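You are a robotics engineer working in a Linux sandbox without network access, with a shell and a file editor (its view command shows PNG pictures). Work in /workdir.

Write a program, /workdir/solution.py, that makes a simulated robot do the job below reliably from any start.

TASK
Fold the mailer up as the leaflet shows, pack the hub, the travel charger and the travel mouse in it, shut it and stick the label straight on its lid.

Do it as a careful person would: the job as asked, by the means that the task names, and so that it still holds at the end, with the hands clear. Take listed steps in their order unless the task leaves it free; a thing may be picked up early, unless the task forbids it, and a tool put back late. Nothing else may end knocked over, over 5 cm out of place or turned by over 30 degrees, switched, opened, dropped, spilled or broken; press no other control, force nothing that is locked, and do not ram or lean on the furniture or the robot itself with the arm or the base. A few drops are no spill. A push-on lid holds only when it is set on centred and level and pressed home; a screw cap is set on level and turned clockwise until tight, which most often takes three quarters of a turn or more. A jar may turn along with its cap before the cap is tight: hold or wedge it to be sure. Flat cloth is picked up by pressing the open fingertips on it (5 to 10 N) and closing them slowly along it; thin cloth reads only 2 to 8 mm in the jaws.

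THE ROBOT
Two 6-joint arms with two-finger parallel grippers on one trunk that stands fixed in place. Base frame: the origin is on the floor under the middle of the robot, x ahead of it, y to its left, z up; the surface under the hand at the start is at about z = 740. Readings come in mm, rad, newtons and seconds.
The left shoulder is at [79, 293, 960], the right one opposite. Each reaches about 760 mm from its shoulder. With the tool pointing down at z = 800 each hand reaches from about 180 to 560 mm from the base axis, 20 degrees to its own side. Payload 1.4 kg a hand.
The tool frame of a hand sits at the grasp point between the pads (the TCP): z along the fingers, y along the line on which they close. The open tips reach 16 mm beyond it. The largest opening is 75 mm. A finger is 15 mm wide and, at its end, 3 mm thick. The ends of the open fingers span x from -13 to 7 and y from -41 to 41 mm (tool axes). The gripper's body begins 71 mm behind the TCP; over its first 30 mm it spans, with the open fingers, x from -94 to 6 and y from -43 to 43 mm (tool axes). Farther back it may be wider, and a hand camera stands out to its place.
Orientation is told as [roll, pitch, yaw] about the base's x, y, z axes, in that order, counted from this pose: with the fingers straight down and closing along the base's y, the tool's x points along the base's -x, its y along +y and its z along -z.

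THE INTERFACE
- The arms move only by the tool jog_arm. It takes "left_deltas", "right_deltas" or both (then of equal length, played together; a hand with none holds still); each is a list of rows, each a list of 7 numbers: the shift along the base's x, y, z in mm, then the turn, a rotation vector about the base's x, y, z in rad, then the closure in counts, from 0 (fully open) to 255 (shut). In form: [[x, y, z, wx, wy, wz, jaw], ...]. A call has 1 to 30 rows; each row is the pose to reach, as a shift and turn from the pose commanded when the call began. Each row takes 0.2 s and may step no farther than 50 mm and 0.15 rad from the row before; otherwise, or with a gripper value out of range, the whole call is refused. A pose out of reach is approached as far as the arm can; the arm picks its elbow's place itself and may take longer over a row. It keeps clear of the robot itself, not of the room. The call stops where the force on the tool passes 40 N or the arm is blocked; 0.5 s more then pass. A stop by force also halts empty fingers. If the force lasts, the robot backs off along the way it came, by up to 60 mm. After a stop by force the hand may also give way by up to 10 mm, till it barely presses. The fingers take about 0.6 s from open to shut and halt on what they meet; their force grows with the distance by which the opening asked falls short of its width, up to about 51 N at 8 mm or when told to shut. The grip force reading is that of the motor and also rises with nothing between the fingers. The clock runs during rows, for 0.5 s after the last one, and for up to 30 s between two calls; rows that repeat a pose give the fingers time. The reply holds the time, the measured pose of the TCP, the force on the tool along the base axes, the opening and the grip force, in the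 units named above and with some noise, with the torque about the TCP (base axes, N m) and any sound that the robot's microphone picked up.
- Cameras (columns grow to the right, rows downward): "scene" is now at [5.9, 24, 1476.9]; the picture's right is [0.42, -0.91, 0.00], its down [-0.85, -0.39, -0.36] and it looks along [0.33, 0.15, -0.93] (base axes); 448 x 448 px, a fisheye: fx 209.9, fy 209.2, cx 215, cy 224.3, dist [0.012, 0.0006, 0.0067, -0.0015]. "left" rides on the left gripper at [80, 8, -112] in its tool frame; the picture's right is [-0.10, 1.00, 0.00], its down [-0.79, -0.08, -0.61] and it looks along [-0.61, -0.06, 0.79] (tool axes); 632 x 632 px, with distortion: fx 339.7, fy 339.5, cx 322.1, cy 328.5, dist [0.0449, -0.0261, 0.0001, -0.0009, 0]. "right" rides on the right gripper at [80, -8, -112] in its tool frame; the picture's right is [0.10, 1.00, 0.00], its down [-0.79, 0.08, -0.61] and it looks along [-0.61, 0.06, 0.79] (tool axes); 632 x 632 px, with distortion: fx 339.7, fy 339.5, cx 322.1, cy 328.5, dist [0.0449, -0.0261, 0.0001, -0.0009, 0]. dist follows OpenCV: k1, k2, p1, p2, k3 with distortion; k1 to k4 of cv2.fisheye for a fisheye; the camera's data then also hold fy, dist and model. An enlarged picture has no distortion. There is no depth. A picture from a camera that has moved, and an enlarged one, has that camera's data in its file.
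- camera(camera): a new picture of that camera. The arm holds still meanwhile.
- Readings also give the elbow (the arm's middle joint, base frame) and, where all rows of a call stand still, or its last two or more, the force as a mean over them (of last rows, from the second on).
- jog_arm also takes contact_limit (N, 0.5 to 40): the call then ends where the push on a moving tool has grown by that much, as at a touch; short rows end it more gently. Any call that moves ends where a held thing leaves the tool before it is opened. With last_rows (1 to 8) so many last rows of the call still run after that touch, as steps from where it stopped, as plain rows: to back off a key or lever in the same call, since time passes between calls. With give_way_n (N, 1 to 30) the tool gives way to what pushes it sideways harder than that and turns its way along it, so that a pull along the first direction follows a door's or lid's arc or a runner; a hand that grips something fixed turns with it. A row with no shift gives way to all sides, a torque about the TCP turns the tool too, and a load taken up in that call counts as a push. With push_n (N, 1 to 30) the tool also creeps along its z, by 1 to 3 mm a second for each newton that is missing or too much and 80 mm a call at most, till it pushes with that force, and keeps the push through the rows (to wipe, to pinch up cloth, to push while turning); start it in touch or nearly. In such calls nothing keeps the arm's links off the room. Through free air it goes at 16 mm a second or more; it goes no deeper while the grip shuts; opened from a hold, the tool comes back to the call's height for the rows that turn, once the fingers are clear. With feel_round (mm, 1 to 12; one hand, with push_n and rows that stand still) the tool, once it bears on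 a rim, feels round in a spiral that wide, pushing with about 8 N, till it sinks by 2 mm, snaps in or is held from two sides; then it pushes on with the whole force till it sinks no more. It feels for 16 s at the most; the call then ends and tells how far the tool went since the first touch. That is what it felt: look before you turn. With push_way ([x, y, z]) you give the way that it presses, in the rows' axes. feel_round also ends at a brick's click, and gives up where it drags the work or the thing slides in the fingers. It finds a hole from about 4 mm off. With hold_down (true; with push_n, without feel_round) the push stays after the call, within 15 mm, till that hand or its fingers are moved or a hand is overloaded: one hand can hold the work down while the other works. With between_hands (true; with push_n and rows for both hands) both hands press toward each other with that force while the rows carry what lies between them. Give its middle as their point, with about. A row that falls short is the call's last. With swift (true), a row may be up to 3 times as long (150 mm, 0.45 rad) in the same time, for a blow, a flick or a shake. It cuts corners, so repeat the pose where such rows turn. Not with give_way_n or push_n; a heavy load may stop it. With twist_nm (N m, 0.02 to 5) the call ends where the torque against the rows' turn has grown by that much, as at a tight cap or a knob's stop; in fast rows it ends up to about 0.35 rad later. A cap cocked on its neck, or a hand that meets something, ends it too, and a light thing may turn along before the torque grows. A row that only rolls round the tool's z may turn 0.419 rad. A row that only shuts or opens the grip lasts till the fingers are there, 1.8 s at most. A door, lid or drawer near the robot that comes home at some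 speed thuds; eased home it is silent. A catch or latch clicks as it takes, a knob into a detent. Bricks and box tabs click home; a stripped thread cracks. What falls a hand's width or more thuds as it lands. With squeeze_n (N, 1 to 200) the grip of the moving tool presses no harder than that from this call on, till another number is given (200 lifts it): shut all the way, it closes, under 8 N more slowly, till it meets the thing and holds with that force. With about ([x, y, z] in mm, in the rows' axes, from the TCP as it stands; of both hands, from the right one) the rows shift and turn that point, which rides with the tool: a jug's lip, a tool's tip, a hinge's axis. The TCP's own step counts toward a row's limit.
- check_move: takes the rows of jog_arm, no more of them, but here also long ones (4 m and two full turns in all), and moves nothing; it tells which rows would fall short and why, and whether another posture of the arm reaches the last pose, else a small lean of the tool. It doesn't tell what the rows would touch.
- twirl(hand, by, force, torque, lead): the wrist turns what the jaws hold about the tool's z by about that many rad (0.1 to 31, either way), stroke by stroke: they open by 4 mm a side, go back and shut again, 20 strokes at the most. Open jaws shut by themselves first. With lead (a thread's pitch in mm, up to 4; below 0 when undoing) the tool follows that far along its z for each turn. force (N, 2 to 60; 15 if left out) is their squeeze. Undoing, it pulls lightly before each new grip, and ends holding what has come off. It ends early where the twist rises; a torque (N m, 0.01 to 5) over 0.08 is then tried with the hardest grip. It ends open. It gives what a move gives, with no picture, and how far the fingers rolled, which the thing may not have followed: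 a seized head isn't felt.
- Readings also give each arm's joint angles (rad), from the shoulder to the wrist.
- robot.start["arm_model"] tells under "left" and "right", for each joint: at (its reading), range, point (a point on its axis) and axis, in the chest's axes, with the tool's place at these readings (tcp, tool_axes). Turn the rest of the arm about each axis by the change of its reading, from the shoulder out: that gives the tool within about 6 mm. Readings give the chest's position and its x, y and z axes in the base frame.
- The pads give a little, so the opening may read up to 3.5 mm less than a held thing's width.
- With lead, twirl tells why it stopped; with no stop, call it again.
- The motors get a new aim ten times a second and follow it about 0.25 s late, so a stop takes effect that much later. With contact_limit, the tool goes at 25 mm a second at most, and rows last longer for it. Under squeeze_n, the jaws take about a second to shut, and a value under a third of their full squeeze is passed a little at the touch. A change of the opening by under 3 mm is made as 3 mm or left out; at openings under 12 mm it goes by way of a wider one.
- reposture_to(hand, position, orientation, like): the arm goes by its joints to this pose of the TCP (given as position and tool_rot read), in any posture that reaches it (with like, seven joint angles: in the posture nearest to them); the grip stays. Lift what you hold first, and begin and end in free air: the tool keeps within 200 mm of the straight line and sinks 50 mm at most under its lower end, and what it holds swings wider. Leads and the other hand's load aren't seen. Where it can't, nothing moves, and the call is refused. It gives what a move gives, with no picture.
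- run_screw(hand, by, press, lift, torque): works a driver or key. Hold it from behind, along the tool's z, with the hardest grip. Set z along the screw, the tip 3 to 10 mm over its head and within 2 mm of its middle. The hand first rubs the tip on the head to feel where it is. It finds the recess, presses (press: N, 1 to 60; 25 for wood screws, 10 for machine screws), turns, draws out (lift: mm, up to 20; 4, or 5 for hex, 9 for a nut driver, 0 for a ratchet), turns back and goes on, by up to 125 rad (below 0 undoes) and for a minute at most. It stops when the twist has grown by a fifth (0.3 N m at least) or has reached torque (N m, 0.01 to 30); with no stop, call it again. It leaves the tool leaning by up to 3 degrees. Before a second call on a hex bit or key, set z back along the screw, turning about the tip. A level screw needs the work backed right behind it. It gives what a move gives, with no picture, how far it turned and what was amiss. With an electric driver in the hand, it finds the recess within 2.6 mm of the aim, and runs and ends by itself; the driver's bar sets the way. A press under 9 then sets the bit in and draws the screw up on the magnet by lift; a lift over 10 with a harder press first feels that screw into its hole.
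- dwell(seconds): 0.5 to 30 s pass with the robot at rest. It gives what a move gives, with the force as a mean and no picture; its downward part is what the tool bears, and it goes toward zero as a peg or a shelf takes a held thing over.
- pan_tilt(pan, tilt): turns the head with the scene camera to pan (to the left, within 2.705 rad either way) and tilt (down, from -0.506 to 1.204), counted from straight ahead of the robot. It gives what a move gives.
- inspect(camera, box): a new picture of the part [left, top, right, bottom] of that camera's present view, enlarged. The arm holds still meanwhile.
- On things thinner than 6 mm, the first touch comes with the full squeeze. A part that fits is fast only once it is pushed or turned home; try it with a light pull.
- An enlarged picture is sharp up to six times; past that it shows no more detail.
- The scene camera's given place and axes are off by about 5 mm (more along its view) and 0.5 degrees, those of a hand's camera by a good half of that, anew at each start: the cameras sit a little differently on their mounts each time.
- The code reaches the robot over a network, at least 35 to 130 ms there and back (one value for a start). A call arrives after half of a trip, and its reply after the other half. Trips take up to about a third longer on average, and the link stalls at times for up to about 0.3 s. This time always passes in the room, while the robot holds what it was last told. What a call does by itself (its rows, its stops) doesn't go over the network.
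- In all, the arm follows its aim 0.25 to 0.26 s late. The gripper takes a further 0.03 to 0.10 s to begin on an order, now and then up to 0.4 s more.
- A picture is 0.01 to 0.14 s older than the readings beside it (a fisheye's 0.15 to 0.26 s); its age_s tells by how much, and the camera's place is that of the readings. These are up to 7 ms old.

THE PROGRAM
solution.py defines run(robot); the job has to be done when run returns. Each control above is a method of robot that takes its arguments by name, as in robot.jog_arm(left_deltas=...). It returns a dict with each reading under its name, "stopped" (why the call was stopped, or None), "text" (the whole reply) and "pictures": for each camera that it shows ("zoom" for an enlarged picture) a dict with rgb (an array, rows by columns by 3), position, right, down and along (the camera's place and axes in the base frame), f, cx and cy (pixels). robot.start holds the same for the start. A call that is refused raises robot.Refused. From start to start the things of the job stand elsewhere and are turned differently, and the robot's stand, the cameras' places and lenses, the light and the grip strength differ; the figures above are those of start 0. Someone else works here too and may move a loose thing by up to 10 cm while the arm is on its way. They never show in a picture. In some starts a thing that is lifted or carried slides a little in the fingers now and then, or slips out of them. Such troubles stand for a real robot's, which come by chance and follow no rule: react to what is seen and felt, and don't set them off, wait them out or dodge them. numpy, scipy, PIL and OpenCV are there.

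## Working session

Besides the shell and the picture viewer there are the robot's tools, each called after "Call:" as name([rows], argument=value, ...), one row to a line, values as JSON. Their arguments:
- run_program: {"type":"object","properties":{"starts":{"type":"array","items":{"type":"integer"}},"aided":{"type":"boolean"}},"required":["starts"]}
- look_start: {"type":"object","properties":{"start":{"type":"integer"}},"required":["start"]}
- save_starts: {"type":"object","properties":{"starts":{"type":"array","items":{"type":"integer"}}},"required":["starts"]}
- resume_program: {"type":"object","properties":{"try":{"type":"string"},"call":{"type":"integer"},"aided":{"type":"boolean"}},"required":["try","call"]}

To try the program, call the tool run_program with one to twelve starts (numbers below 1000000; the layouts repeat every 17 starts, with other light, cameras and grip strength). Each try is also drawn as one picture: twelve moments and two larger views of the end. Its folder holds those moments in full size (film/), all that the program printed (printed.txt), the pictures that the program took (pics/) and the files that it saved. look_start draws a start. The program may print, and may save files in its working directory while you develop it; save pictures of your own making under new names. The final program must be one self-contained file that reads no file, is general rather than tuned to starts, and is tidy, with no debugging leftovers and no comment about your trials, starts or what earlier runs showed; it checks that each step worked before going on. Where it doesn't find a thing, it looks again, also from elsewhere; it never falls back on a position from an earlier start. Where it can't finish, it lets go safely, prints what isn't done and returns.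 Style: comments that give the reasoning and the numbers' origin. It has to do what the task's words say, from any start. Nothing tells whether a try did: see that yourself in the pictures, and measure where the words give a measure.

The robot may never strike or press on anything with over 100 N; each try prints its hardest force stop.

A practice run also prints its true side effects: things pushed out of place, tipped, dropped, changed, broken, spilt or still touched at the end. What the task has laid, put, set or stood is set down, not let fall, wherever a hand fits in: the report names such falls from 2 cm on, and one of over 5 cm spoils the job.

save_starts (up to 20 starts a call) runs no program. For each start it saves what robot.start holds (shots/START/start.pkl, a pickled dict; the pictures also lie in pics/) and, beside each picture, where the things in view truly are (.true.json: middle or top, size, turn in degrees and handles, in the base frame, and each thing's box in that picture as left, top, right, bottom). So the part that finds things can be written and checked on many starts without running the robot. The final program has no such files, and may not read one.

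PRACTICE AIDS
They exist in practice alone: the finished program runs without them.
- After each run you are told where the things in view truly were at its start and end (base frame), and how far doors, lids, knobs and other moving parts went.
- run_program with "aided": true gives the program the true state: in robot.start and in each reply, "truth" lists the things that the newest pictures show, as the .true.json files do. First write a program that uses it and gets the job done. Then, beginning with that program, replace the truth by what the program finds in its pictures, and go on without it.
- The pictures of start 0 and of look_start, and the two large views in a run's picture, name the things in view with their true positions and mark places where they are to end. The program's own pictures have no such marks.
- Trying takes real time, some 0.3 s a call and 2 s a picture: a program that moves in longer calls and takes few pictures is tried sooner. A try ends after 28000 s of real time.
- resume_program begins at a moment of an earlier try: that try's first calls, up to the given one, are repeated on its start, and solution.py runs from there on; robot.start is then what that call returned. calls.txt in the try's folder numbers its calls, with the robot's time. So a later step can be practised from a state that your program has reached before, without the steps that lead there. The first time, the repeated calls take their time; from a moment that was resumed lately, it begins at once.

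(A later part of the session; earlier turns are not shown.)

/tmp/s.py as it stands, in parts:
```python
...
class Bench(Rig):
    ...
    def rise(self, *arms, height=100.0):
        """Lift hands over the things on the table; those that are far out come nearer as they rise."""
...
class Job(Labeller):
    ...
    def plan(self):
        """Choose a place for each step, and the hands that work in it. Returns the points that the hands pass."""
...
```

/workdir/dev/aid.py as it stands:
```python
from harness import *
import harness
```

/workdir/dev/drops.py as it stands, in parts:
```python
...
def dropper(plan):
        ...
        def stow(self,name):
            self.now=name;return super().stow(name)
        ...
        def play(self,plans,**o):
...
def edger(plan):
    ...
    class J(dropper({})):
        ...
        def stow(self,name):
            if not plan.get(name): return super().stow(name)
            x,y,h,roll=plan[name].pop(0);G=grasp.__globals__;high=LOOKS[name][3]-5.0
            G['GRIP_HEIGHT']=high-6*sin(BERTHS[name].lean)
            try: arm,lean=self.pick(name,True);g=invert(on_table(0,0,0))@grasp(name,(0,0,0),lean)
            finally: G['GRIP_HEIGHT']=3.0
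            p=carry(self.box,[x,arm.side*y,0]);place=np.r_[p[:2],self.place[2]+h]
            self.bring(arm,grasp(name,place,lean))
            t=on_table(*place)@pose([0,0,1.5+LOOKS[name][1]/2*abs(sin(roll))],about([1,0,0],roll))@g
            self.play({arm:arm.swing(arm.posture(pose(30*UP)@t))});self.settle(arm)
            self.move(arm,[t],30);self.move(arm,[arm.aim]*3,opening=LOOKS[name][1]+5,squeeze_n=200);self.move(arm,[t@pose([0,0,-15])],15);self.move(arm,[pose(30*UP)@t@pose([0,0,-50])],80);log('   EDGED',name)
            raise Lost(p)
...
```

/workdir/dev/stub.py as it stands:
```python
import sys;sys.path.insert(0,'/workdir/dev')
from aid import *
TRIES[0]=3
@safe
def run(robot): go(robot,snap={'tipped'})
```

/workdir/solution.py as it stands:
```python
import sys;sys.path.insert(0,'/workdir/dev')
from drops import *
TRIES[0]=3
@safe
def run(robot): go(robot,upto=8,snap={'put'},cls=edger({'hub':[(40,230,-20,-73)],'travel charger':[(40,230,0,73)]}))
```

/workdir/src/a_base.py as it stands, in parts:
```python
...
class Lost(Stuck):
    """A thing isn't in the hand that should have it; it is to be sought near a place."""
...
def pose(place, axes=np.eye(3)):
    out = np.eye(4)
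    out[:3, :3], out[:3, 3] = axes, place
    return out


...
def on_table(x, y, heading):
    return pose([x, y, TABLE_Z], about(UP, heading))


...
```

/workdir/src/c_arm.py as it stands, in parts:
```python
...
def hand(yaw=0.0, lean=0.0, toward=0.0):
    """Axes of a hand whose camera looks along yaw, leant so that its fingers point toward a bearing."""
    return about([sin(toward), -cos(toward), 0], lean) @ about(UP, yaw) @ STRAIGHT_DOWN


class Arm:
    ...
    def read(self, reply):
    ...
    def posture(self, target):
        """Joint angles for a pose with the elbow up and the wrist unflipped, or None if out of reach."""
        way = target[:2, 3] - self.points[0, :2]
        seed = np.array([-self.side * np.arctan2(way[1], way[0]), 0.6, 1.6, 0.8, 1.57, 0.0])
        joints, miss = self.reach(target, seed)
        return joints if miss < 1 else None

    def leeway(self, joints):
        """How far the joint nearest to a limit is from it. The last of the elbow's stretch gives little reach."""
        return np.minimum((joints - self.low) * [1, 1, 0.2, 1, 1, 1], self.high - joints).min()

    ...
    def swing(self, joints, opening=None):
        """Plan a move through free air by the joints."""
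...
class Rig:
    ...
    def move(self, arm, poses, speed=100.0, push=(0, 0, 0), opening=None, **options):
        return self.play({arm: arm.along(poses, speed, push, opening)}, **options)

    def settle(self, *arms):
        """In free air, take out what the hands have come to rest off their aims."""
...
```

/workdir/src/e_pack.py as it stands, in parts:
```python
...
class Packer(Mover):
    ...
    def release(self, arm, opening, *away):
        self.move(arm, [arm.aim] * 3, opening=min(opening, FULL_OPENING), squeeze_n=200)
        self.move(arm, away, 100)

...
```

Call:
resume_program(try="117_start143", call=341, aided=true)

```text
start 143: the program ran to its end; ended at 719 s after 140 calls; force stops 0; side effects: none; picture: runs/124_start143/film.png
truly, at the start (base frame, mm): mailer middle [358.0, -92.0, 741.0], turned -104.0 degrees; hub middle [520.0, 311.0, 748.0], turned -163.0 degrees; mailer inside top [362.0, -93.0, 743.0], turned -104.0 degrees; travel charger middle [306.0, -412.0, 751.0], turned -144.0 degrees; travel mouse middle [523.0, 188.0, 752.0], turned -72.0 degrees; label middle [630.0, -369.0, 815.0], turned -87.0 degrees; mailer left front ear middle [307.0, 50.0, 741.0], turned to -0.0 degrees (shut 90.0, open 0.0); mailer right back ear middle [409.0, -233.0, 741.0], turned to 0.0 degrees (shut 90.0, open 0.0); mailer right outer wall middle [326.0, -220.0, 741.0], turned to -0.0 degrees (shut 90.0, open 0.0); mailer right wall top middle [318.0, -250.0, 741.0], turned to 0.0 degrees (shut 90.0, open 0.0); mailer left wall top middle [398.0, 67.0, 741.0], turned to 0.0 degrees (shut 90.0, open 0.0); mailer left inner wall middle [406.0, 98.0, 741.0], turned to 0.0 degrees (shut 90.0, open 0.0); mailer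 left outer wall middle [390.0, 36.0, 741.0], turned to -0.0 degrees (shut 90.0, open 0.0); mailer right inner wall middle [311.0, -281.0, 741.0], turned to 0.0 degrees (shut 90.0, open 0.0); mailer back wall middle [441.0, -112.0, 741.0], turned to -0.0 degrees (shut 90.0, open 0.0); mailer right lid wing middle [495.0, -242.0, 741.0], turned to 0.0 degrees (shut 90.0, open 0.0)
truly, at the end (base frame, mm): mailer middle [372.0, -7.0, 741.0], turned -91.0 degrees; hub middle [409.0, -49.0, 751.0], turned 89.0 degrees; mailer inside top [376.0, -7.0, 743.0], turned -91.0 degrees; travel charger middle [360.0, -51.0, 754.0], turned -92.0 degrees; travel mouse middle [576.0, 217.0, 752.0], turned -139.0 degrees; label middle [630.0, -369.0, 815.0], turned -87.0 degrees; orange clip caddy middle [340.0, 300.0, 759.0], turned -84.0 degrees; mailer right lid wing middle [423.0, -121.0, 854.0], turned to -1.1 degrees (shut 90.0, open 0.0); mailer right wall top middle [370.0, -107.0, 799.0], turned to 80.1 degrees (shut 90.0, open 0.0); mailer left lid wing middle [427.0, 105.0, 854.0], turned to -1.1 degrees (shut 90.0, open 0.0); mailer right front ear middle [339.0, -107.0, 769.0], turned to 89.5 degrees (shut 90.0, open 0.0); mailer right outer wall middle [370.0, -111.0, 770.0], turned to 89.6 degrees (shut 90.0, open 0.0); mailer left wall top middle [374.0, 93.0, 799.0], turned to 80.2 degrees (shut 90.0, open 0.0); mailer right inner wall middle [370.0, -103.0, 772.0], turned to 99.1 degrees (shut 90.0, open 0.0); mailer left front ear middle [342.0, 94.0, 769.0], turned to 89.5 degrees (shut 90.0, open 0.0); mailer left outer wall middle [374.0, 96.0, 770.0], turned to 89.6 degrees (shut 90.0, open 0.0)
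truly, parts that move: mailer left front ear turns from 90 (shut) to 0 (open) degrees: -0 at the start, -0 to 89.5 on the way, 89.5 at the end; mailer right back ear turns from 90 (shut) to 0 (open) degrees: 0 at the start, 0 to 89.5 on the way, 89.5 at the end; mailer right outer wall turns from 90 (shut) to 0 (open) degrees: -0 at the start, -0 to 89.6 on the way, 89.6 at the end; mailer right wall top turns from 90 (shut) to 0 (open) degrees: 0 at the start, 0 to 80.1 on the way, 80.1 at the end; mailer left wall top turns from 90 (shut) to 0 (open) degrees: 0 at the start, 0 to 80.2 on the way, 80.2 at the end; mailer left inner wall turns from 90 (shut) to 0 (open) degrees: 0 at the start, 0 to 98.9 on the way, 98.9 at the end; mailer left outer wall turns from 90 (shut) to 0 (open) degrees: -0 at the start, -0 to 89.6 on the way, 89.6 at the end; mailer right inner wall turns from 90 (shut) to 0 (open) degrees: 0 at the start, 0 to 99.1 on the way, 99.1 at the end
```

```bash
cd /workdir && grep -v survey runs/124_start143/log.txt | sed -E 's/ (B|F|L[A-Za-z]+|R[A-Za-z]+|lid|tuck)[=~]-?[0-9]+//g' | cut -c1-250
```

```text
RESUMED /workdir/ck/117_start143_341_t552.4.pkl 552.4
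--- 7 packing the hub [341] t=552.4
   filled 0 hub [154. 338.   8.] h4 t0 arger [ -55. -404.   11.] h-54 t0 mouse [213. 226.  12.] h-49 t0
[348] sight hub 0.54 [1.  4.  0.5] err[0.6 2.7 0.1]
[352] gripped: box 361,-7,741 h0 | l off [-0.5 -0.1 -0.9] F [-1  0  1] g33.2
   EDGED hub
   filled 0 hub [ 41. 222.   8.] h-17 t0 arger [ -55. -404.   11.] h-54 t0 mouse [213. 226.  12.] h-49 t0
[371] note edge (0.47,[396.  210.6 -16.6]) (0.39,[389.  197.6 -17.5])
    mailer [361.0, -7.0, 741.0] yaw -90.0 tilt 0 z[740.0, 743.0]; hub [404.0, 214.0, 748.0] yaw 163.0 tilt 0 z[740.0, 757.0];
[375] sight hub 0.56 [ 2.5  2.6 -0.4] err[ 0.1  0.5 -0. ]
[379] gripped: box 361,-7,741 h0 | l off [-0.5 -0.5  0. ] F [-1  0  1] g33.4
[388] put: box 361,-7,741 h0 | l off [-1.3 -1.9 -2.1] F [ 2  1 -2] g50.6
[398] seek hub (0.57,[394.9 210.5  25.1]) err[-0.5 -1.2  0.1]
[402] sight hub 0.59 [1.5 1.9 0.9] err[1.  0.7 1. ]
[406] gripped: box 361,-7,741 h0 | l off [ 1.9 -0.1 -0.7] F [0 0 0] g33.7
[411] over: box 361,-7,741 h0 | l off [ 0.6 -0.3 -0.4] F [-1  1  0] g33.7
[415] down: box 362,-8,743 h0 TILT 1 | l off [-0.8  0.4 -0.5] F [-1  0  0] g33.7
   filled 3436 hub [ 29. -40.  11.] h89 t0 arger [ -48. -406.   11.] h-52 t0 mouse [199. 232.  12.] h-47 t0
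CHECKPOINT packing the hub 124_start143 422
--- 8 packing the travel charger [422] t=655.6
   filled 3448 hub [ 29. -40.  11.] h89 t0 arger [ -48. -406.   11.] h-52 t0 mouse [199. 232.  12.] h-47 t0
[430] sight travel charger 0.75 [-0.4 -1.9 -0.6] err[ 1.1 -2.7  0.4]
[434] gripped: box 367,-7,741 h-2 | r off [ 1.6 -0.9  0.6] F [0 0 0] g43.3
   # 435 stopped in row 4 (right hand): the held thing left the tool; the commanded pose is now the measured one
   filled 3460 hub [ 29. -40.  11.] h89 t0 arger [ -53. -400.   11.] h-52 t0 mouse [199. 232.  12.] h-47 t0
[446] note edge (0.69,[ 297.  -407.5  -53.6]) (0.35,[ 296.  -388.4  -54.1]) (0.49,[ 293.5 -396.8   37.6])
[455] seek travel charger (0.70,[ 297.  -407.6  -53.1]) err[ 0.6 -0.3  0.9]
    mailer [367.0, -7.0, 741.0] yaw -92.0 tilt 0 z[740.0, 743.0]; travel charger [302.0, -406.0, 751.0] yaw -144.0 tilt 0 z[740.0, 762.0];
[460] sight travel charger 0.73 [ 0.5 -1.9 -0.5] err[ 1.1 -2.2  0.4]
[464] gripped: box 367,-7,741 h-2 | r off [-1.1  0.9 -0.6] F [0 0 0] g43.8
[470] over: box 367,-7,741 h-2 | r off [0.9 0.3 0.4] F [0 0 0] g43.8
[474] down: box 372,-7,741 h-1 | r off [-0.6 -0.7  1. ] F [-2 -1 -1] g43.8
   filled 5620 hub [ 36. -40.  11.] h90 t0 arger [-12. -43.  14.] h-1 t0 mouse [200. 228.  12.] h-48 t0
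CHECKPOINT packing the travel charger 124_start143 481
```

```bash
cd /workdir && python - <<'EOF'
s=open('dev/drops.py').read()
s=s.replace("""            if not plan.get(name): return super().stow(name)
""","""            if not plan.get(name): return super().stow(name)
            if name!='hub':
                plan[name].pop(0);arm=self.arms[RIGHT];P=self.things[name]
                def at(f,lean,z): return on_table(*(P+[0,0,f]))@pose([0,0,z],hand(0,lean))
                f,s=max(((f,s) for f in(90,-90) for s in(1,-1)),key=lambda a:min(-9 if (q:=arm.posture(at(a[0],a[1]*l,15))) is None else arm.leeway(q) for l in(-35,55))-(a[1]<0))
                log('   way',f,s);self.rise(arm);self.play({arm:arm.swing(arm.posture(at(f,-35*s,70)),75)});self.settle(arm)
                self.move(arm,[at(f,-35*s,9)],50);self.move(arm,[arm.aim]*6,opening=0,squeeze_n=25)
                self.move(arm,[at(f,-35*s,45),at(f,55*s,45),at(f,55*s,24)],70);self.release(arm,75,at(f,55*s,80));log('   EDGED',name);raise Lost(P)
""")
open('dev/drops.py','w').write(s)
EOF
sed -i "s/(40,230,-20,-73)/(40,230,-20,-81)/" solution.py
```

```text
(no output)
```

Call:
resume_program(try="117_start143", call=341, aided=true)

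```text
start 143: the program ran to its end; ended at 738 s after 157 calls; force stops 0; side effects: none; picture: runs/125_start143/film.png
truly, at the start (base frame, mm): mailer middle [358.0, -92.0, 741.0], turned -104.0 degrees; hub middle [520.0, 311.0, 748.0], turned -163.0 degrees; mailer inside top [362.0, -93.0, 743.0], turned -104.0 degrees; travel charger middle [306.0, -412.0, 751.0], turned -144.0 degrees; travel mouse middle [523.0, 188.0, 752.0], turned -72.0 degrees; label middle [630.0, -369.0, 815.0], turned -87.0 degrees; mailer left front ear middle [307.0, 50.0, 741.0], turned to -0.0 degrees (shut 90.0, open 0.0); mailer right back ear middle [409.0, -233.0, 741.0], turned to 0.0 degrees (shut 90.0, open 0.0); mailer right outer wall middle [326.0, -220.0, 741.0], turned to -0.0 degrees (shut 90.0, open 0.0); mailer right wall top middle [318.0, -250.0, 741.0], turned to 0.0 degrees (shut 90.0, open 0.0); mailer left wall top middle [398.0, 67.0, 741.0], turned to 0.0 degrees (shut 90.0, open 0.0); mailer left inner wall middle [406.0, 98.0, 741.0], turned to 0.0 degrees (shut 90.0, open 0.0); mailer left outer wall middle [390.0, 36.0, 741.0], turned to -0.0 degrees (shut 90.0, open 0.0); mailer right inner wall middle [311.0, -281.0, 741.0], turned to 0.0 degrees (shut 90.0, open 0.0); mailer back wall middle [441.0, -112.0, 741.0], turned to -0.0 degrees (shut 90.0, open 0.0); mailer right lid wing middle [495.0, -242.0, 741.0], turned to 0.0 degrees (shut 90.0, open 0.0)
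truly, at the end (base frame, mm): mailer middle [372.0, -6.0, 741.0], turned -92.0 degrees; hub middle [408.0, -49.0, 751.0], turned 88.0 degrees; mailer inside top [376.0, -7.0, 743.0], turned -92.0 degrees; travel charger middle [359.0, -50.0, 754.0], turned -93.0 degrees; travel mouse middle [576.0, 217.0, 752.0], turned -139.0 degrees; label middle [630.0, -369.0, 815.0], turned -87.0 degrees; orange clip caddy middle [340.0, 300.0, 759.0], turned -84.0 degrees; mailer right lid wing middle [420.0, -121.0, 854.0], turned to -1.1 degrees (shut 90.0, open 0.0); mailer right wall top middle [368.0, -107.0, 799.0], turned to 80.1 degrees (shut 90.0, open 0.0); mailer left lid wing middle [428.0, 104.0, 854.0], turned to -1.1 degrees (shut 90.0, open 0.0); mailer right front ear middle [336.0, -105.0, 769.0], turned to 89.5 degrees (shut 90.0, open 0.0); mailer right outer wall middle [368.0, -110.0, 770.0], turned to 89.6 degrees (shut 90.0, open 0.0); mailer left wall top middle [376.0, 94.0, 799.0], turned to 80.2 degrees (shut 90.0, open 0.0); mailer right inner wall middle [368.0, -103.0, 772.0], turned to 99.1 degrees (shut 90.0, open 0.0); mailer left front ear middle [344.0, 95.0, 769.0], turned to 89.5 degrees (shut 90.0, open 0.0); mailer left outer wall middle [376.0, 97.0, 770.0], turned to 89.6 degrees (shut 90.0, open 0.0)
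truly, parts that move: mailer left front ear turns from 90 (shut) to 0 (open) degrees: -0 at the start, -0 to 89.5 on the way, 89.5 at the end; mailer right back ear turns from 90 (shut) to 0 (open) degrees: 0 at the start, 0 to 89.5 on the way, 89.5 at the end; mailer right outer wall turns from 90 (shut) to 0 (open) degrees: -0 at the start, -0 to 89.6 on the way, 89.6 at the end; mailer right wall top turns from 90 (shut) to 0 (open) degrees: 0 at the start, 0 to 80.1 on the way, 80.1 at the end; mailer left wall top turns from 90 (shut) to 0 (open) degrees: 0 at the start, 0 to 80.2 on the way, 80.2 at the end; mailer left inner wall turns from 90 (shut) to 0 (open) degrees: 0 at the start, 0 to 98.9 on the way, 98.9 at the end; mailer left outer wall turns from 90 (shut) to 0 (open) degrees: -0 at the start, -0 to 89.6 on the way, 89.6 at the end; mailer right inner wall turns from 90 (shut) to 0 (open) degrees: 0 at the start, 0 to 99.1 on the way, 99.1 at the end
Trying again, as a move ended early (stopped in row 3 (left hand): the arm was blocked (forearm on something outside); the commanded pose is now the measured one).
```

```bash
cd /workdir && grep -v survey runs/125_start143/log.txt | sed -E 's/ (B|F|L[A-Za-z]+|R[A-Za-z]+|lid|tuck)[=~]-?[0-9]+//g' | cut -c1-250
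```

```text
RESUMED /workdir/ck/117_start143_341_t552.4.pkl 552.4
--- 7 packing the hub [341] t=552.4
   filled 0 hub [154. 338.   8.] h4 t0 arger [ -55. -404.   11.] h-54 t0 mouse [213. 226.  12.] h-49 t0
[349] sight hub 0.55 [1.5 3.8 0. ] err[ 1.1  2.5 -0.4]
[353] gripped: box 361,-7,741 h0 | l off [-0.4  0.4 -1.2] F [-1  0  0] g33.4
   # 359 stopped in row 3 (left hand): the arm was blocked (forearm on something outside); the commanded pose is now the measured one
[364] trouble a move ended early (stopped in row 3 (left hand): the arm was blocked (forearm on something outside); the commanded pose is now the measured one): box 361,-7,741 h0 | l off [ 0.  -0.2  0.1] F [-3 -1  0] g33.4 | r off [ 0.3  0.4 -0.2] F 
   # 365 stopped in row 3 (left hand): the arm was blocked (forearm on something outside); the commanded pose is now the measured one
   # 369 stopped in row 3 (left hand): the arm was blocked; the commanded pose is now the measured one
   filled 0 hub [ 68. 229.   8.] h-11 t0 arger [ -55. -404.   11.] h-54 t0 mouse [213. 226.  12.] h-49 t0
[383] sight hub 0.00 None err?
   filled 0 hub [ 68. 229.   8.] h-11 t0 arger [ -55. -404.   11.] h-54 t0 mouse [213. 226.  12.] h-49 t0
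[392] note edge (0.27,[428.1 220.2 -19.2]) (0.19,[468.  206.8   3.4])
[401] seek hub (0.47,[422.6 217.5 -10.9]) err[-2.8 -2.2  0.1]
    mailer [361.0, -7.0, 741.0] yaw -90.0 tilt 0 z[740.0, 743.0]; hub [431.0, 221.0, 748.0] yaw 169.0 tilt 0 z[740.0, 757.0];
[406] sight hub 0.55 [ 2.9  3.1 -0.6] err[ 0.1  0.9 -0.5]
[410] gripped: box 361,-7,741 h0 | l off [ 1.3 -0.6 -0.3] F [0 0 0] g33.4
[416] over: box 361,-7,741 h0 | l off [ 0.4  0.3 -1.5] F [ 0 -1 -1] g33.4
[420] down: box 362,-9,742 h0 TILT 1 | l off [-2.2  0.8  1.3] F [-2  1  0] g33.4
   filled 3508 hub [ 29. -41.  11.] h89 t0 arger [ -46. -407.   11.] h-52 t0 mouse [198. 233.  12.] h-47 t0
CHECKPOINT packing the hub 125_start143 427
--- 8 packing the travel charger [427] t=647.4
   filled 3484 hub [ 29. -41.  11.] h89 t0 arger [ -46. -407.   11.] h-52 t0 mouse [198. 233.  12.] h-47 t0
   way 90 1
   EDGED travel charger
   filled 3484 hub [ 29. -41.  11.] h89 t0 arger [ -48. -409.   22.] h-51 t90 mouse [198. 233.  12.] h-47 t0
[447] note edge (0.16,[ 311.6 -426.5  -47.5]) (0.69,[ 298.5 -415.4  -52.8]) (0.52,[ 294.1 -409.   -52.5])
    mailer [368.0, -6.0, 741.0] yaw -92.0 tilt 0 z[740.0, 743.0]; travel charger [303.0, -414.0, 762.0] yaw -143.0 tilt 90 z[740.0, 784.0];
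[451] sight travel charger 0.70 [ 0.5 -1.5  0.8] err[ 1.6 -1.6  1. ]
[455] gripped: box 368,-6,741 h-2 | r off [ 1.2  0.4 -0. ] F [0 0 0] g21.8
[464] put: box 368,-6,741 h-2 | r off [ 1.  -1.1 -1.6] F [-3 -1  1] g59.6
[474] seek travel charger (0.71,[ 311.6 -412.4  -59. ]) err[ 1.2 -1.1 -0. ]
[478] sight travel charger 0.74 [ 0.  -1.9  0. ] err[ 1.2 -3.  -0. ]
[482] gripped: box 368,-6,741 h-2 | r off [ 1.1 -1.7  0.1] F [0 0 4] g43.8
[487] over: box 368,-6,741 h-2 | r off [ 0.2 -0.3 -0.7] F [-2 -1  0] g43.8
[491] down: box 371,-7,741 h-2 | r off [ 1.  -1.1  0.7] F [-2 -2  0] g43.8
   filled 5644 hub [ 36. -40.  11.] h-90 t0 arger [-12. -43.  14.] h-1 t0 mouse [194. 232.  12.] h-47 t0
CHECKPOINT packing the travel charger 125_start143 498
```

```bash
cd /workdir; cat > solution.py <<'EOF'
import sys;sys.path.insert(0,'/workdir/dev')
from drops import *
TRIES[0]=3
@safe
def run(robot): go(robot,upto=11,cls=dropper({'hub':[60],'travel charger':[105],'travel mouse':[105]}))
EOF
```

```text
(no output)
```

Call:
resume_program(try="117_start143", call=341, aided=true)

```text
start 143: the program ran to its end; ended at 1016 s after 285 calls; force stops 0; side effects: hub was let fall 5 cm into its place; picture: runs/126_start143/film.png
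truly, at the start (base frame, mm): mailer middle [358.0, -92.0, 741.0], turned -104.0 degrees; hub middle [520.0, 311.0, 748.0], turned -163.0 degrees; mailer inside top [362.0, -93.0, 743.0], turned -104.0 degrees; travel charger middle [306.0, -412.0, 751.0], turned -144.0 degrees; travel mouse middle [523.0, 188.0, 752.0], turned -72.0 degrees; label middle [630.0, -369.0, 815.0], turned -87.0 degrees; mailer left front ear middle [307.0, 50.0, 741.0], turned to -0.0 degrees (shut 90.0, open 0.0); mailer right back ear middle [409.0, -233.0, 741.0], turned to 0.0 degrees (shut 90.0, open 0.0); mailer right outer wall middle [326.0, -220.0, 741.0], turned to -0.0 degrees (shut 90.0, open 0.0); mailer right wall top middle [318.0, -250.0, 741.0], turned to 0.0 degrees (shut 90.0, open 0.0); mailer left wall top middle [398.0, 67.0, 741.0], turned to 0.0 degrees (shut 90.0, open 0.0); mailer left inner wall middle [406.0, 98.0, 741.0], turned to 0.0 degrees (shut 90.0, open 0.0); mailer left outer wall middle [390.0, 36.0, 741.0], turned to -0.0 degrees (shut 90.0, open 0.0); mailer right inner wall middle [311.0, -281.0, 741.0], turned to 0.0 degrees (shut 90.0, open 0.0); mailer back wall middle [441.0, -112.0, 741.0], turned to -0.0 degrees (shut 90.0, open 0.0); mailer right lid wing middle [495.0, -242.0, 741.0], turned to 0.0 degrees (shut 90.0, open 0.0)
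truly, at the end (base frame, mm): mailer middle [365.0, -8.0, 741.0], turned -90.0 degrees; label middle [630.0, -369.0, 815.0], turned -87.0 degrees; mailer left wall top middle [365.0, 92.0, 799.0], turned to 80.5 degrees (shut 90.0, open 0.0); mailer left lid wing middle [363.0, 85.0, 786.0], turned to 88.7 degrees (shut 90.0, open 0.0); mailer left outer wall middle [365.0, 96.0, 770.0], turned to 89.6 degrees (shut 90.0, open 0.0); mailer left inner wall middle [365.0, 89.0, 772.0], turned to 98.7 degrees (shut 90.0, open 0.0); orange clip caddy middle [340.0, 301.0, 759.0], turned -85.0 degrees; mailer lid middle [367.0, -8.0, 807.0], turned to 80.9 degrees (shut 90.0, open 0.0); mailer tuck flap middle [312.0, -8.0, 790.0], turned to 97.1 degrees (shut 90.0, open 0.0); mailer back wall middle [421.0, -8.0, 770.0], turned to 90.4 degrees (shut 90.0, open 0.0); mailer front wall middle [309.0, -8.0, 770.0], turned to 89.8 degrees (shut 90.0, open 0.0); mailer right lid wing middle [363.0, -100.0, 786.0], turned to 88.6 degrees (shut 90.0, open 0.0); mailer right wall top middle [365.0, -108.0, 799.0], turned to 80.2 degrees (shut 90.0, open 0.0); mailer right inner wall middle [365.0, -104.0, 772.0], turned to 99.0 degrees (shut 90.0, open 0.0); mailer right outer wall middle [365.0, -111.0, 770.0], turned to 89.6 degrees (shut 90.0, open 0.0); mailer leaflet middle [803.0, 259.0, 873.0], turned -89.0 degrees
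truly, parts that move: mailer left front ear turns from 90 (shut) to 0 (open) degrees: -0 at the start, -0 to 89.5 on the way, 89.5 at the end; mailer right back ear turns from 90 (shut) to 0 (open) degrees: 0 at the start, 0 to 89.5 on the way, 89.5 at the end; mailer right outer wall turns from 90 (shut) to 0 (open) degrees: -0 at the start, -0 to 89.6 on the way, 89.6 at the end; mailer right wall top turns from 90 (shut) to 0 (open) degrees: 0 at the start, 0 to 80.2 on the way, 80.2 at the end; mailer left wall top turns from 90 (shut) to 0 (open) degrees: 0 at the start, 0 to 80.5 on the way, 80.5 at the end; mailer left inner wall turns from 90 (shut) to 0 (open) degrees: 0 at the start, 0 to 98.9 on the way, 98.7 at the end; mailer left outer wall turns from 90 (shut) to 0 (open) degrees: -0 at the start, -0 to 89.6 on the way, 89.6 at the end; mailer right inner wall turns from 90 (shut) to 0 (open) degrees: 0 at the start, 0 to 99.1 on the way, 99 at the end
Trying again, as the lid doesn't stay shut.
Trying again, as the lid doesn't stay shut.
```

```bash
cd /workdir && grep -v survey runs/126_start143/log.txt | sed -E 's/ (B|F|L[A-Za-z]+|R[A-Za-z]+)[=~]-?[0-9]+//g' | cut -c1-200
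```

```text
RESUMED /workdir/ck/117_start143_341_t552.4.pkl 552.4
--- 7 packing the hub [341] t=552.4
   filled 0 hub [154. 338.   8.] h4 t0 arger [ -55. -404.   11.] h-54 t0 mouse [213. 226.  12.] h-49 t0
[348] sight hub 0.54 [1.  3.8 0.8] err[0.6 2.5 0.4]
[352] gripped: box 361,-7,741 h0 lid=5 | l off [-0.  -0.1 -0.7] F [-1  0  0] g33.7
   DROP hub
   filled 2956 hub [-21.  60.  42.] h86 t38 arger [ -55. -404.   11.] h-54 t0 mouse [213. 226.  12.] h-49 t0
CHECKPOINT packing the hub 126_start143 366
--- 8 packing the travel charger [366] t=588.2
   filled 2956 hub [-21.  60.  42.] h86 t38 arger [ -55. -404.   11.] h-54 t0 mouse [213. 226.  12.] h-49 t0
[374] sight travel charger 0.74 [-0.4 -2.3 -0.2] err[ 1.1 -3.1  0.8]
[378] gripped: box 361,-7,741 h0 | r off [ 1.1 -0.5  0.4] F [0 0 0] g43.8
   DROP travel charger
   filled 2944 hub [-21.  60.  42.] h86 t38 arger [ -57. -196.   11.] h23 t180 mouse [213. 226.  12.] h-49 t0
[392] note edge (0.75,[ 299.4 -206.1   23.6]) (0.50,[ 293.5 -208.3   23.8]) (0.49,[ 291.4 -198.6   24.2])
[401] seek travel charger (0.76,[ 299.6 -205.9   23.6]) err[ 0.2 -0.6  0.6]
[405] sight travel charger 0.77 [-0.1  0.6  0.9] err[0.1 0.  1.5]
[409] gripped: box 361,-7,741 h0 lid=5 | r off [ 1.  -0.7 -0.5] F [0 0 1] g43.8
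[416] put: box 361,-7,741 h0 lid=5 | r off [ 0.9  1.2 -1.6] F [ 1  1 -1] g59.6
[426] seek travel charger (0.78,[ 316.  -231.5   55. ]) err[ 0.6 -0.2 -0. ]
[429] sight travel charger 0.73 [0.  0.2 0.5] err[0.6 0.  0.5]
[433] gripped: box 361,-7,741 h0 lid=5 | r off [ 0.8 -0.1 -0.2] F [0 0 0] g43.8
[438] over: box 361,-7,741 h0 lid=5 | r off [ 0.4  0.9 -0.2] F [-2 -1 -1] g43.8
[442] down: box 362,-8,741 h0 lid=5 | r off [1.3 0.3 1. ] F [-1 -2  0] g43.8
   filled 5824 hub [-22.  40.  11.] h-90 t0 arger [ -8. -42.  14.] h-1 t180 mouse [215. 220.  12.] h-51 t0
CHECKPOINT packing the travel charger 126_start143 449
--- 9 packing the travel mouse [449] t=681.5
   filled 5836 hub [-22.  40.  11.] h-90 t0 arger [ -8. -42.  14.] h-1 t180 mouse [215. 220.  12.] h-51 t0
[456] sight travel mouse 0.44 [ 3.   0.5 -7.2] err[ 0.6 -0.7 -0.1]
[460] gripped: box 367,-10,741 h2 lid=5 | l off [ 0.1 -0.  -0.3] F [-3  0  1] g54.3
   DROP travel mouse
   filled 5864 hub [-22.  41.  11.] h-90 t0 arger [ -7. -42.  14.] h-1 t180 mouse [-32. 243.  12.] h40 t0
[474] note edge (0.13,[317.9 207.  -19.2])
[483] seek travel mouse (0.48,[320.  226.5  41.1]) err[-2.4 -3.2 -0.9]
[488] sight travel mouse 0.38 [-3.2 -1.6  5.9] err[-5.6 -4.8  5. ]
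[492] gripped: box 367,-10,741 h2 lid=5 | l off [ 2.  -1.6 -0.2] F [-1  0  2] g54.1
[498] over: box 368,-10,741 h1 lid=5 | l off [-0.1 -1.2 -0.6] F [-2  1  0] g54.1
[502] down: box 379,-13,741 h-1 lid=5 | l off [ 5.2 -4.8  1.1] F [-2 -1  4] g54.1
   filled 8436 hub [-22.  41.  11.] h-90 t0 arger [ -7. -42.  14.] h-1 t180 mouse [ 8. 66. 28.] h0 t17
CHECKPOINT packing the travel mouse 126_start143 509
--- 10 the lid's flaps [509] t=752.9
[517] front gripped: box 362,-7,742 h-1 lid=5 | r off [ 1.4  0.5 -0.8] F [3 3 5] g2.4
[521] gripped: box 362,-7,742 h-1 lid=5 | l off [ 0.7  0.4 -0.4] F [0 0 0] g2.2
[525] wing: box 362,-7,741 h-1 lid=-2 | l off [ 0.9 -0.2  3. ] F [-3  3  0] g26.2
[526] free: box 362,-7,741 h-1 lid=2
[536] front gripped: box 364,-7,742 h-1 lid=2 | l off [-0.4 -0.4  0.1] F [ 0  4 17] g2.4
[539] gripped: box 364,-7,742 h-1 | r off [ 0.4 -0.1  0. ] F [0 0 1] g2.2
[543] wing: box 365,-7,741 h0 lid=-2 | r off [-0.9 -6.2  0.6] F [-3 -4  0] g26.2
[544] free: box 365,-7,742 h0 lid=2
[546] gripped: box 365,-7,742 h0 lid=5 | r off [ 1.  -1.7 -0.2] F [0 0 1] g2.2
[548] tuck: box 365,-7,741 h0 lid=-23 tuck=112 | r off [-1.9 -1.5  2.5] F [-5 -2  3] g2.2
[549] free: box 365,-7,742 h0 lid=-10 tuck=65
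CHECKPOINT the lid's flaps 126_start143 555
--- 11 shutting the lid [555] t=876.6
[556] note charger 60
[559] above: box 364,-7,741 h0 lid=-10 tuck=65
[560] led: box 364,-7,741 h0 lid=48 tuck=97 | r off [-1.2 -1.4 -3.1] F [-1  0  2] g42.2 | l off [-0.1 -0.7 -0.3] F [ 1  0 -1] g0.0
[562] led: box 365,-8,741 h0 lid=71 tuck=109 | r off [ 0.4 -2.5 -0.5] F [-3  0  2] g42.2 | l off [-1.8 -0.9 -0. ] F [2 0 0] g0.0
[563] rolled: box 365,-8,741 h0 lid=76 tuck=100 | r off [-1.6 -1.9 -3. ] F [-3 -1  3] g42.0 | l off [-1.8 -0.9 -0. ] F [0 1 0] g0.0
[564] rolled: box 365,-8,741 h0 lid=80 tuck=98 | r off [ 1.4 -1.8 -0.5] F [-3 -2 11] g42.0 | l off [-1.8 -1.   0.2] F [0 1 1] g0.0
[565] rolled: box 365,-8,741 h0 lid=82 tuck=96 | r off [ 3.4 -4.4  2.8] F [-3 -2 26] g41.8 | l off [-1.4 -1.1  0.2] F [2 0 0] g0.0
[566] home: box 365,-8,741 h0 lid=82 tuck=96 | l off [-1.3 -1.1  0.2] F [2 0 0] g0.0 | r off [ 3.6 -4.4  2.9] F [-2 -2 28] g41.8
[572] free: box 365,-8,741 h0
[577] shut 83.00: box 365,-8,741 h0 lid=81 tuck=96
[580] trouble the lid doesn't stay shut: box 365,-8,741 h0 lid=81 tuck=96 | l off [1.  0.6 0.4] F [-1  0 -1] g75.0 | r off [ 1.7 -0.9 -2.8] F [ 0  0 -1] g75.0
[600] shut 83.50: box 365,-8,741 h0 lid=81 tuck=97
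[603] trouble the lid doesn't stay shut: box 365,-8,741 h0 lid=81 tuck=97 | l off [ 0.1 -0.2  0.8] F [-1  0 -1] g75.0 | r off [-2.3 -1.8 -1. ] F [0 0 1] g75.0
[623] shut 83.50: box 365,-8,741 h0 lid=81 tuck=97
EXC Stuck("the lid doesn't stay shut") [('sol', 5), ('har', 149), ('e_m', 130), ('i_j', 101), ('g_s', 176), ('e_m', 209)]
[626] exc: box 365,-8,741 h0 lid=81 tuck=97
[626] exc: box 365,-8,741 h0 lid=81 tuck=97 | l off [ 1.  -0.   1.9] F [-1  0  0] g74.8 | r off [-2.3 -1.9 -0.2] F [0 0 1] g75.0
[array([  1. , 200. , 131.9]), array([-122.5, -429.2,  252.2])]
```

```bash
cd /workdir && python - <<'EOF'
import glob,re
n=0;picks=0
for f in sorted(glob.glob('runs/*/log.txt')):
    run=int(f[5:8])
    if run<90 or run>119: continue
    L=open(f).read().split('\n');st=None;last=None
    if any(l.startswith('--- 9') for l in L): n+=1
    for i,l in enumerate(L):
        m=re.match(r'--- (\d+)',l)
        if m: st=int(m[1])
        if st in(1,7,8,9):
            m=re.match(r'\[(\d+)\] (gripped|over|down|put)',l)
            if m:
                last=(int(m[1]),m[2]);picks+=m[2]=='gripped'
            if 'left the tool' in l: print(f[5:-8],st,last,re.search(r'# (\d+) stopped in row (\d+)',l).groups())
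print(n,picks)
EOF
```

```text
102_start103 1 (215, 'gripped') ('218', '1')
102_start103 1 (256, 'gripped') ('257', '4')
102_start115 9 (460, 'gripped') ('461', '4')
105_start107 1 (138, 'gripped') ('139', '4')
107_start131 1 (206, 'gripped') ('207', '4')
107_start131 8 (522, 'gripped') ('524', '9')
117_start137 1 (177, 'gripped') ('178', '4')
117_start139 1 (255, 'gripped') ('257', '10')
117_start143 7 (352, 'gripped') ('356', '6')
118_start143 7 (352, 'gripped') ('356', '6')
69 390
```

```bash
cd /workdir; cp dev/stub.py solution.py
```

```text
(no output)
```

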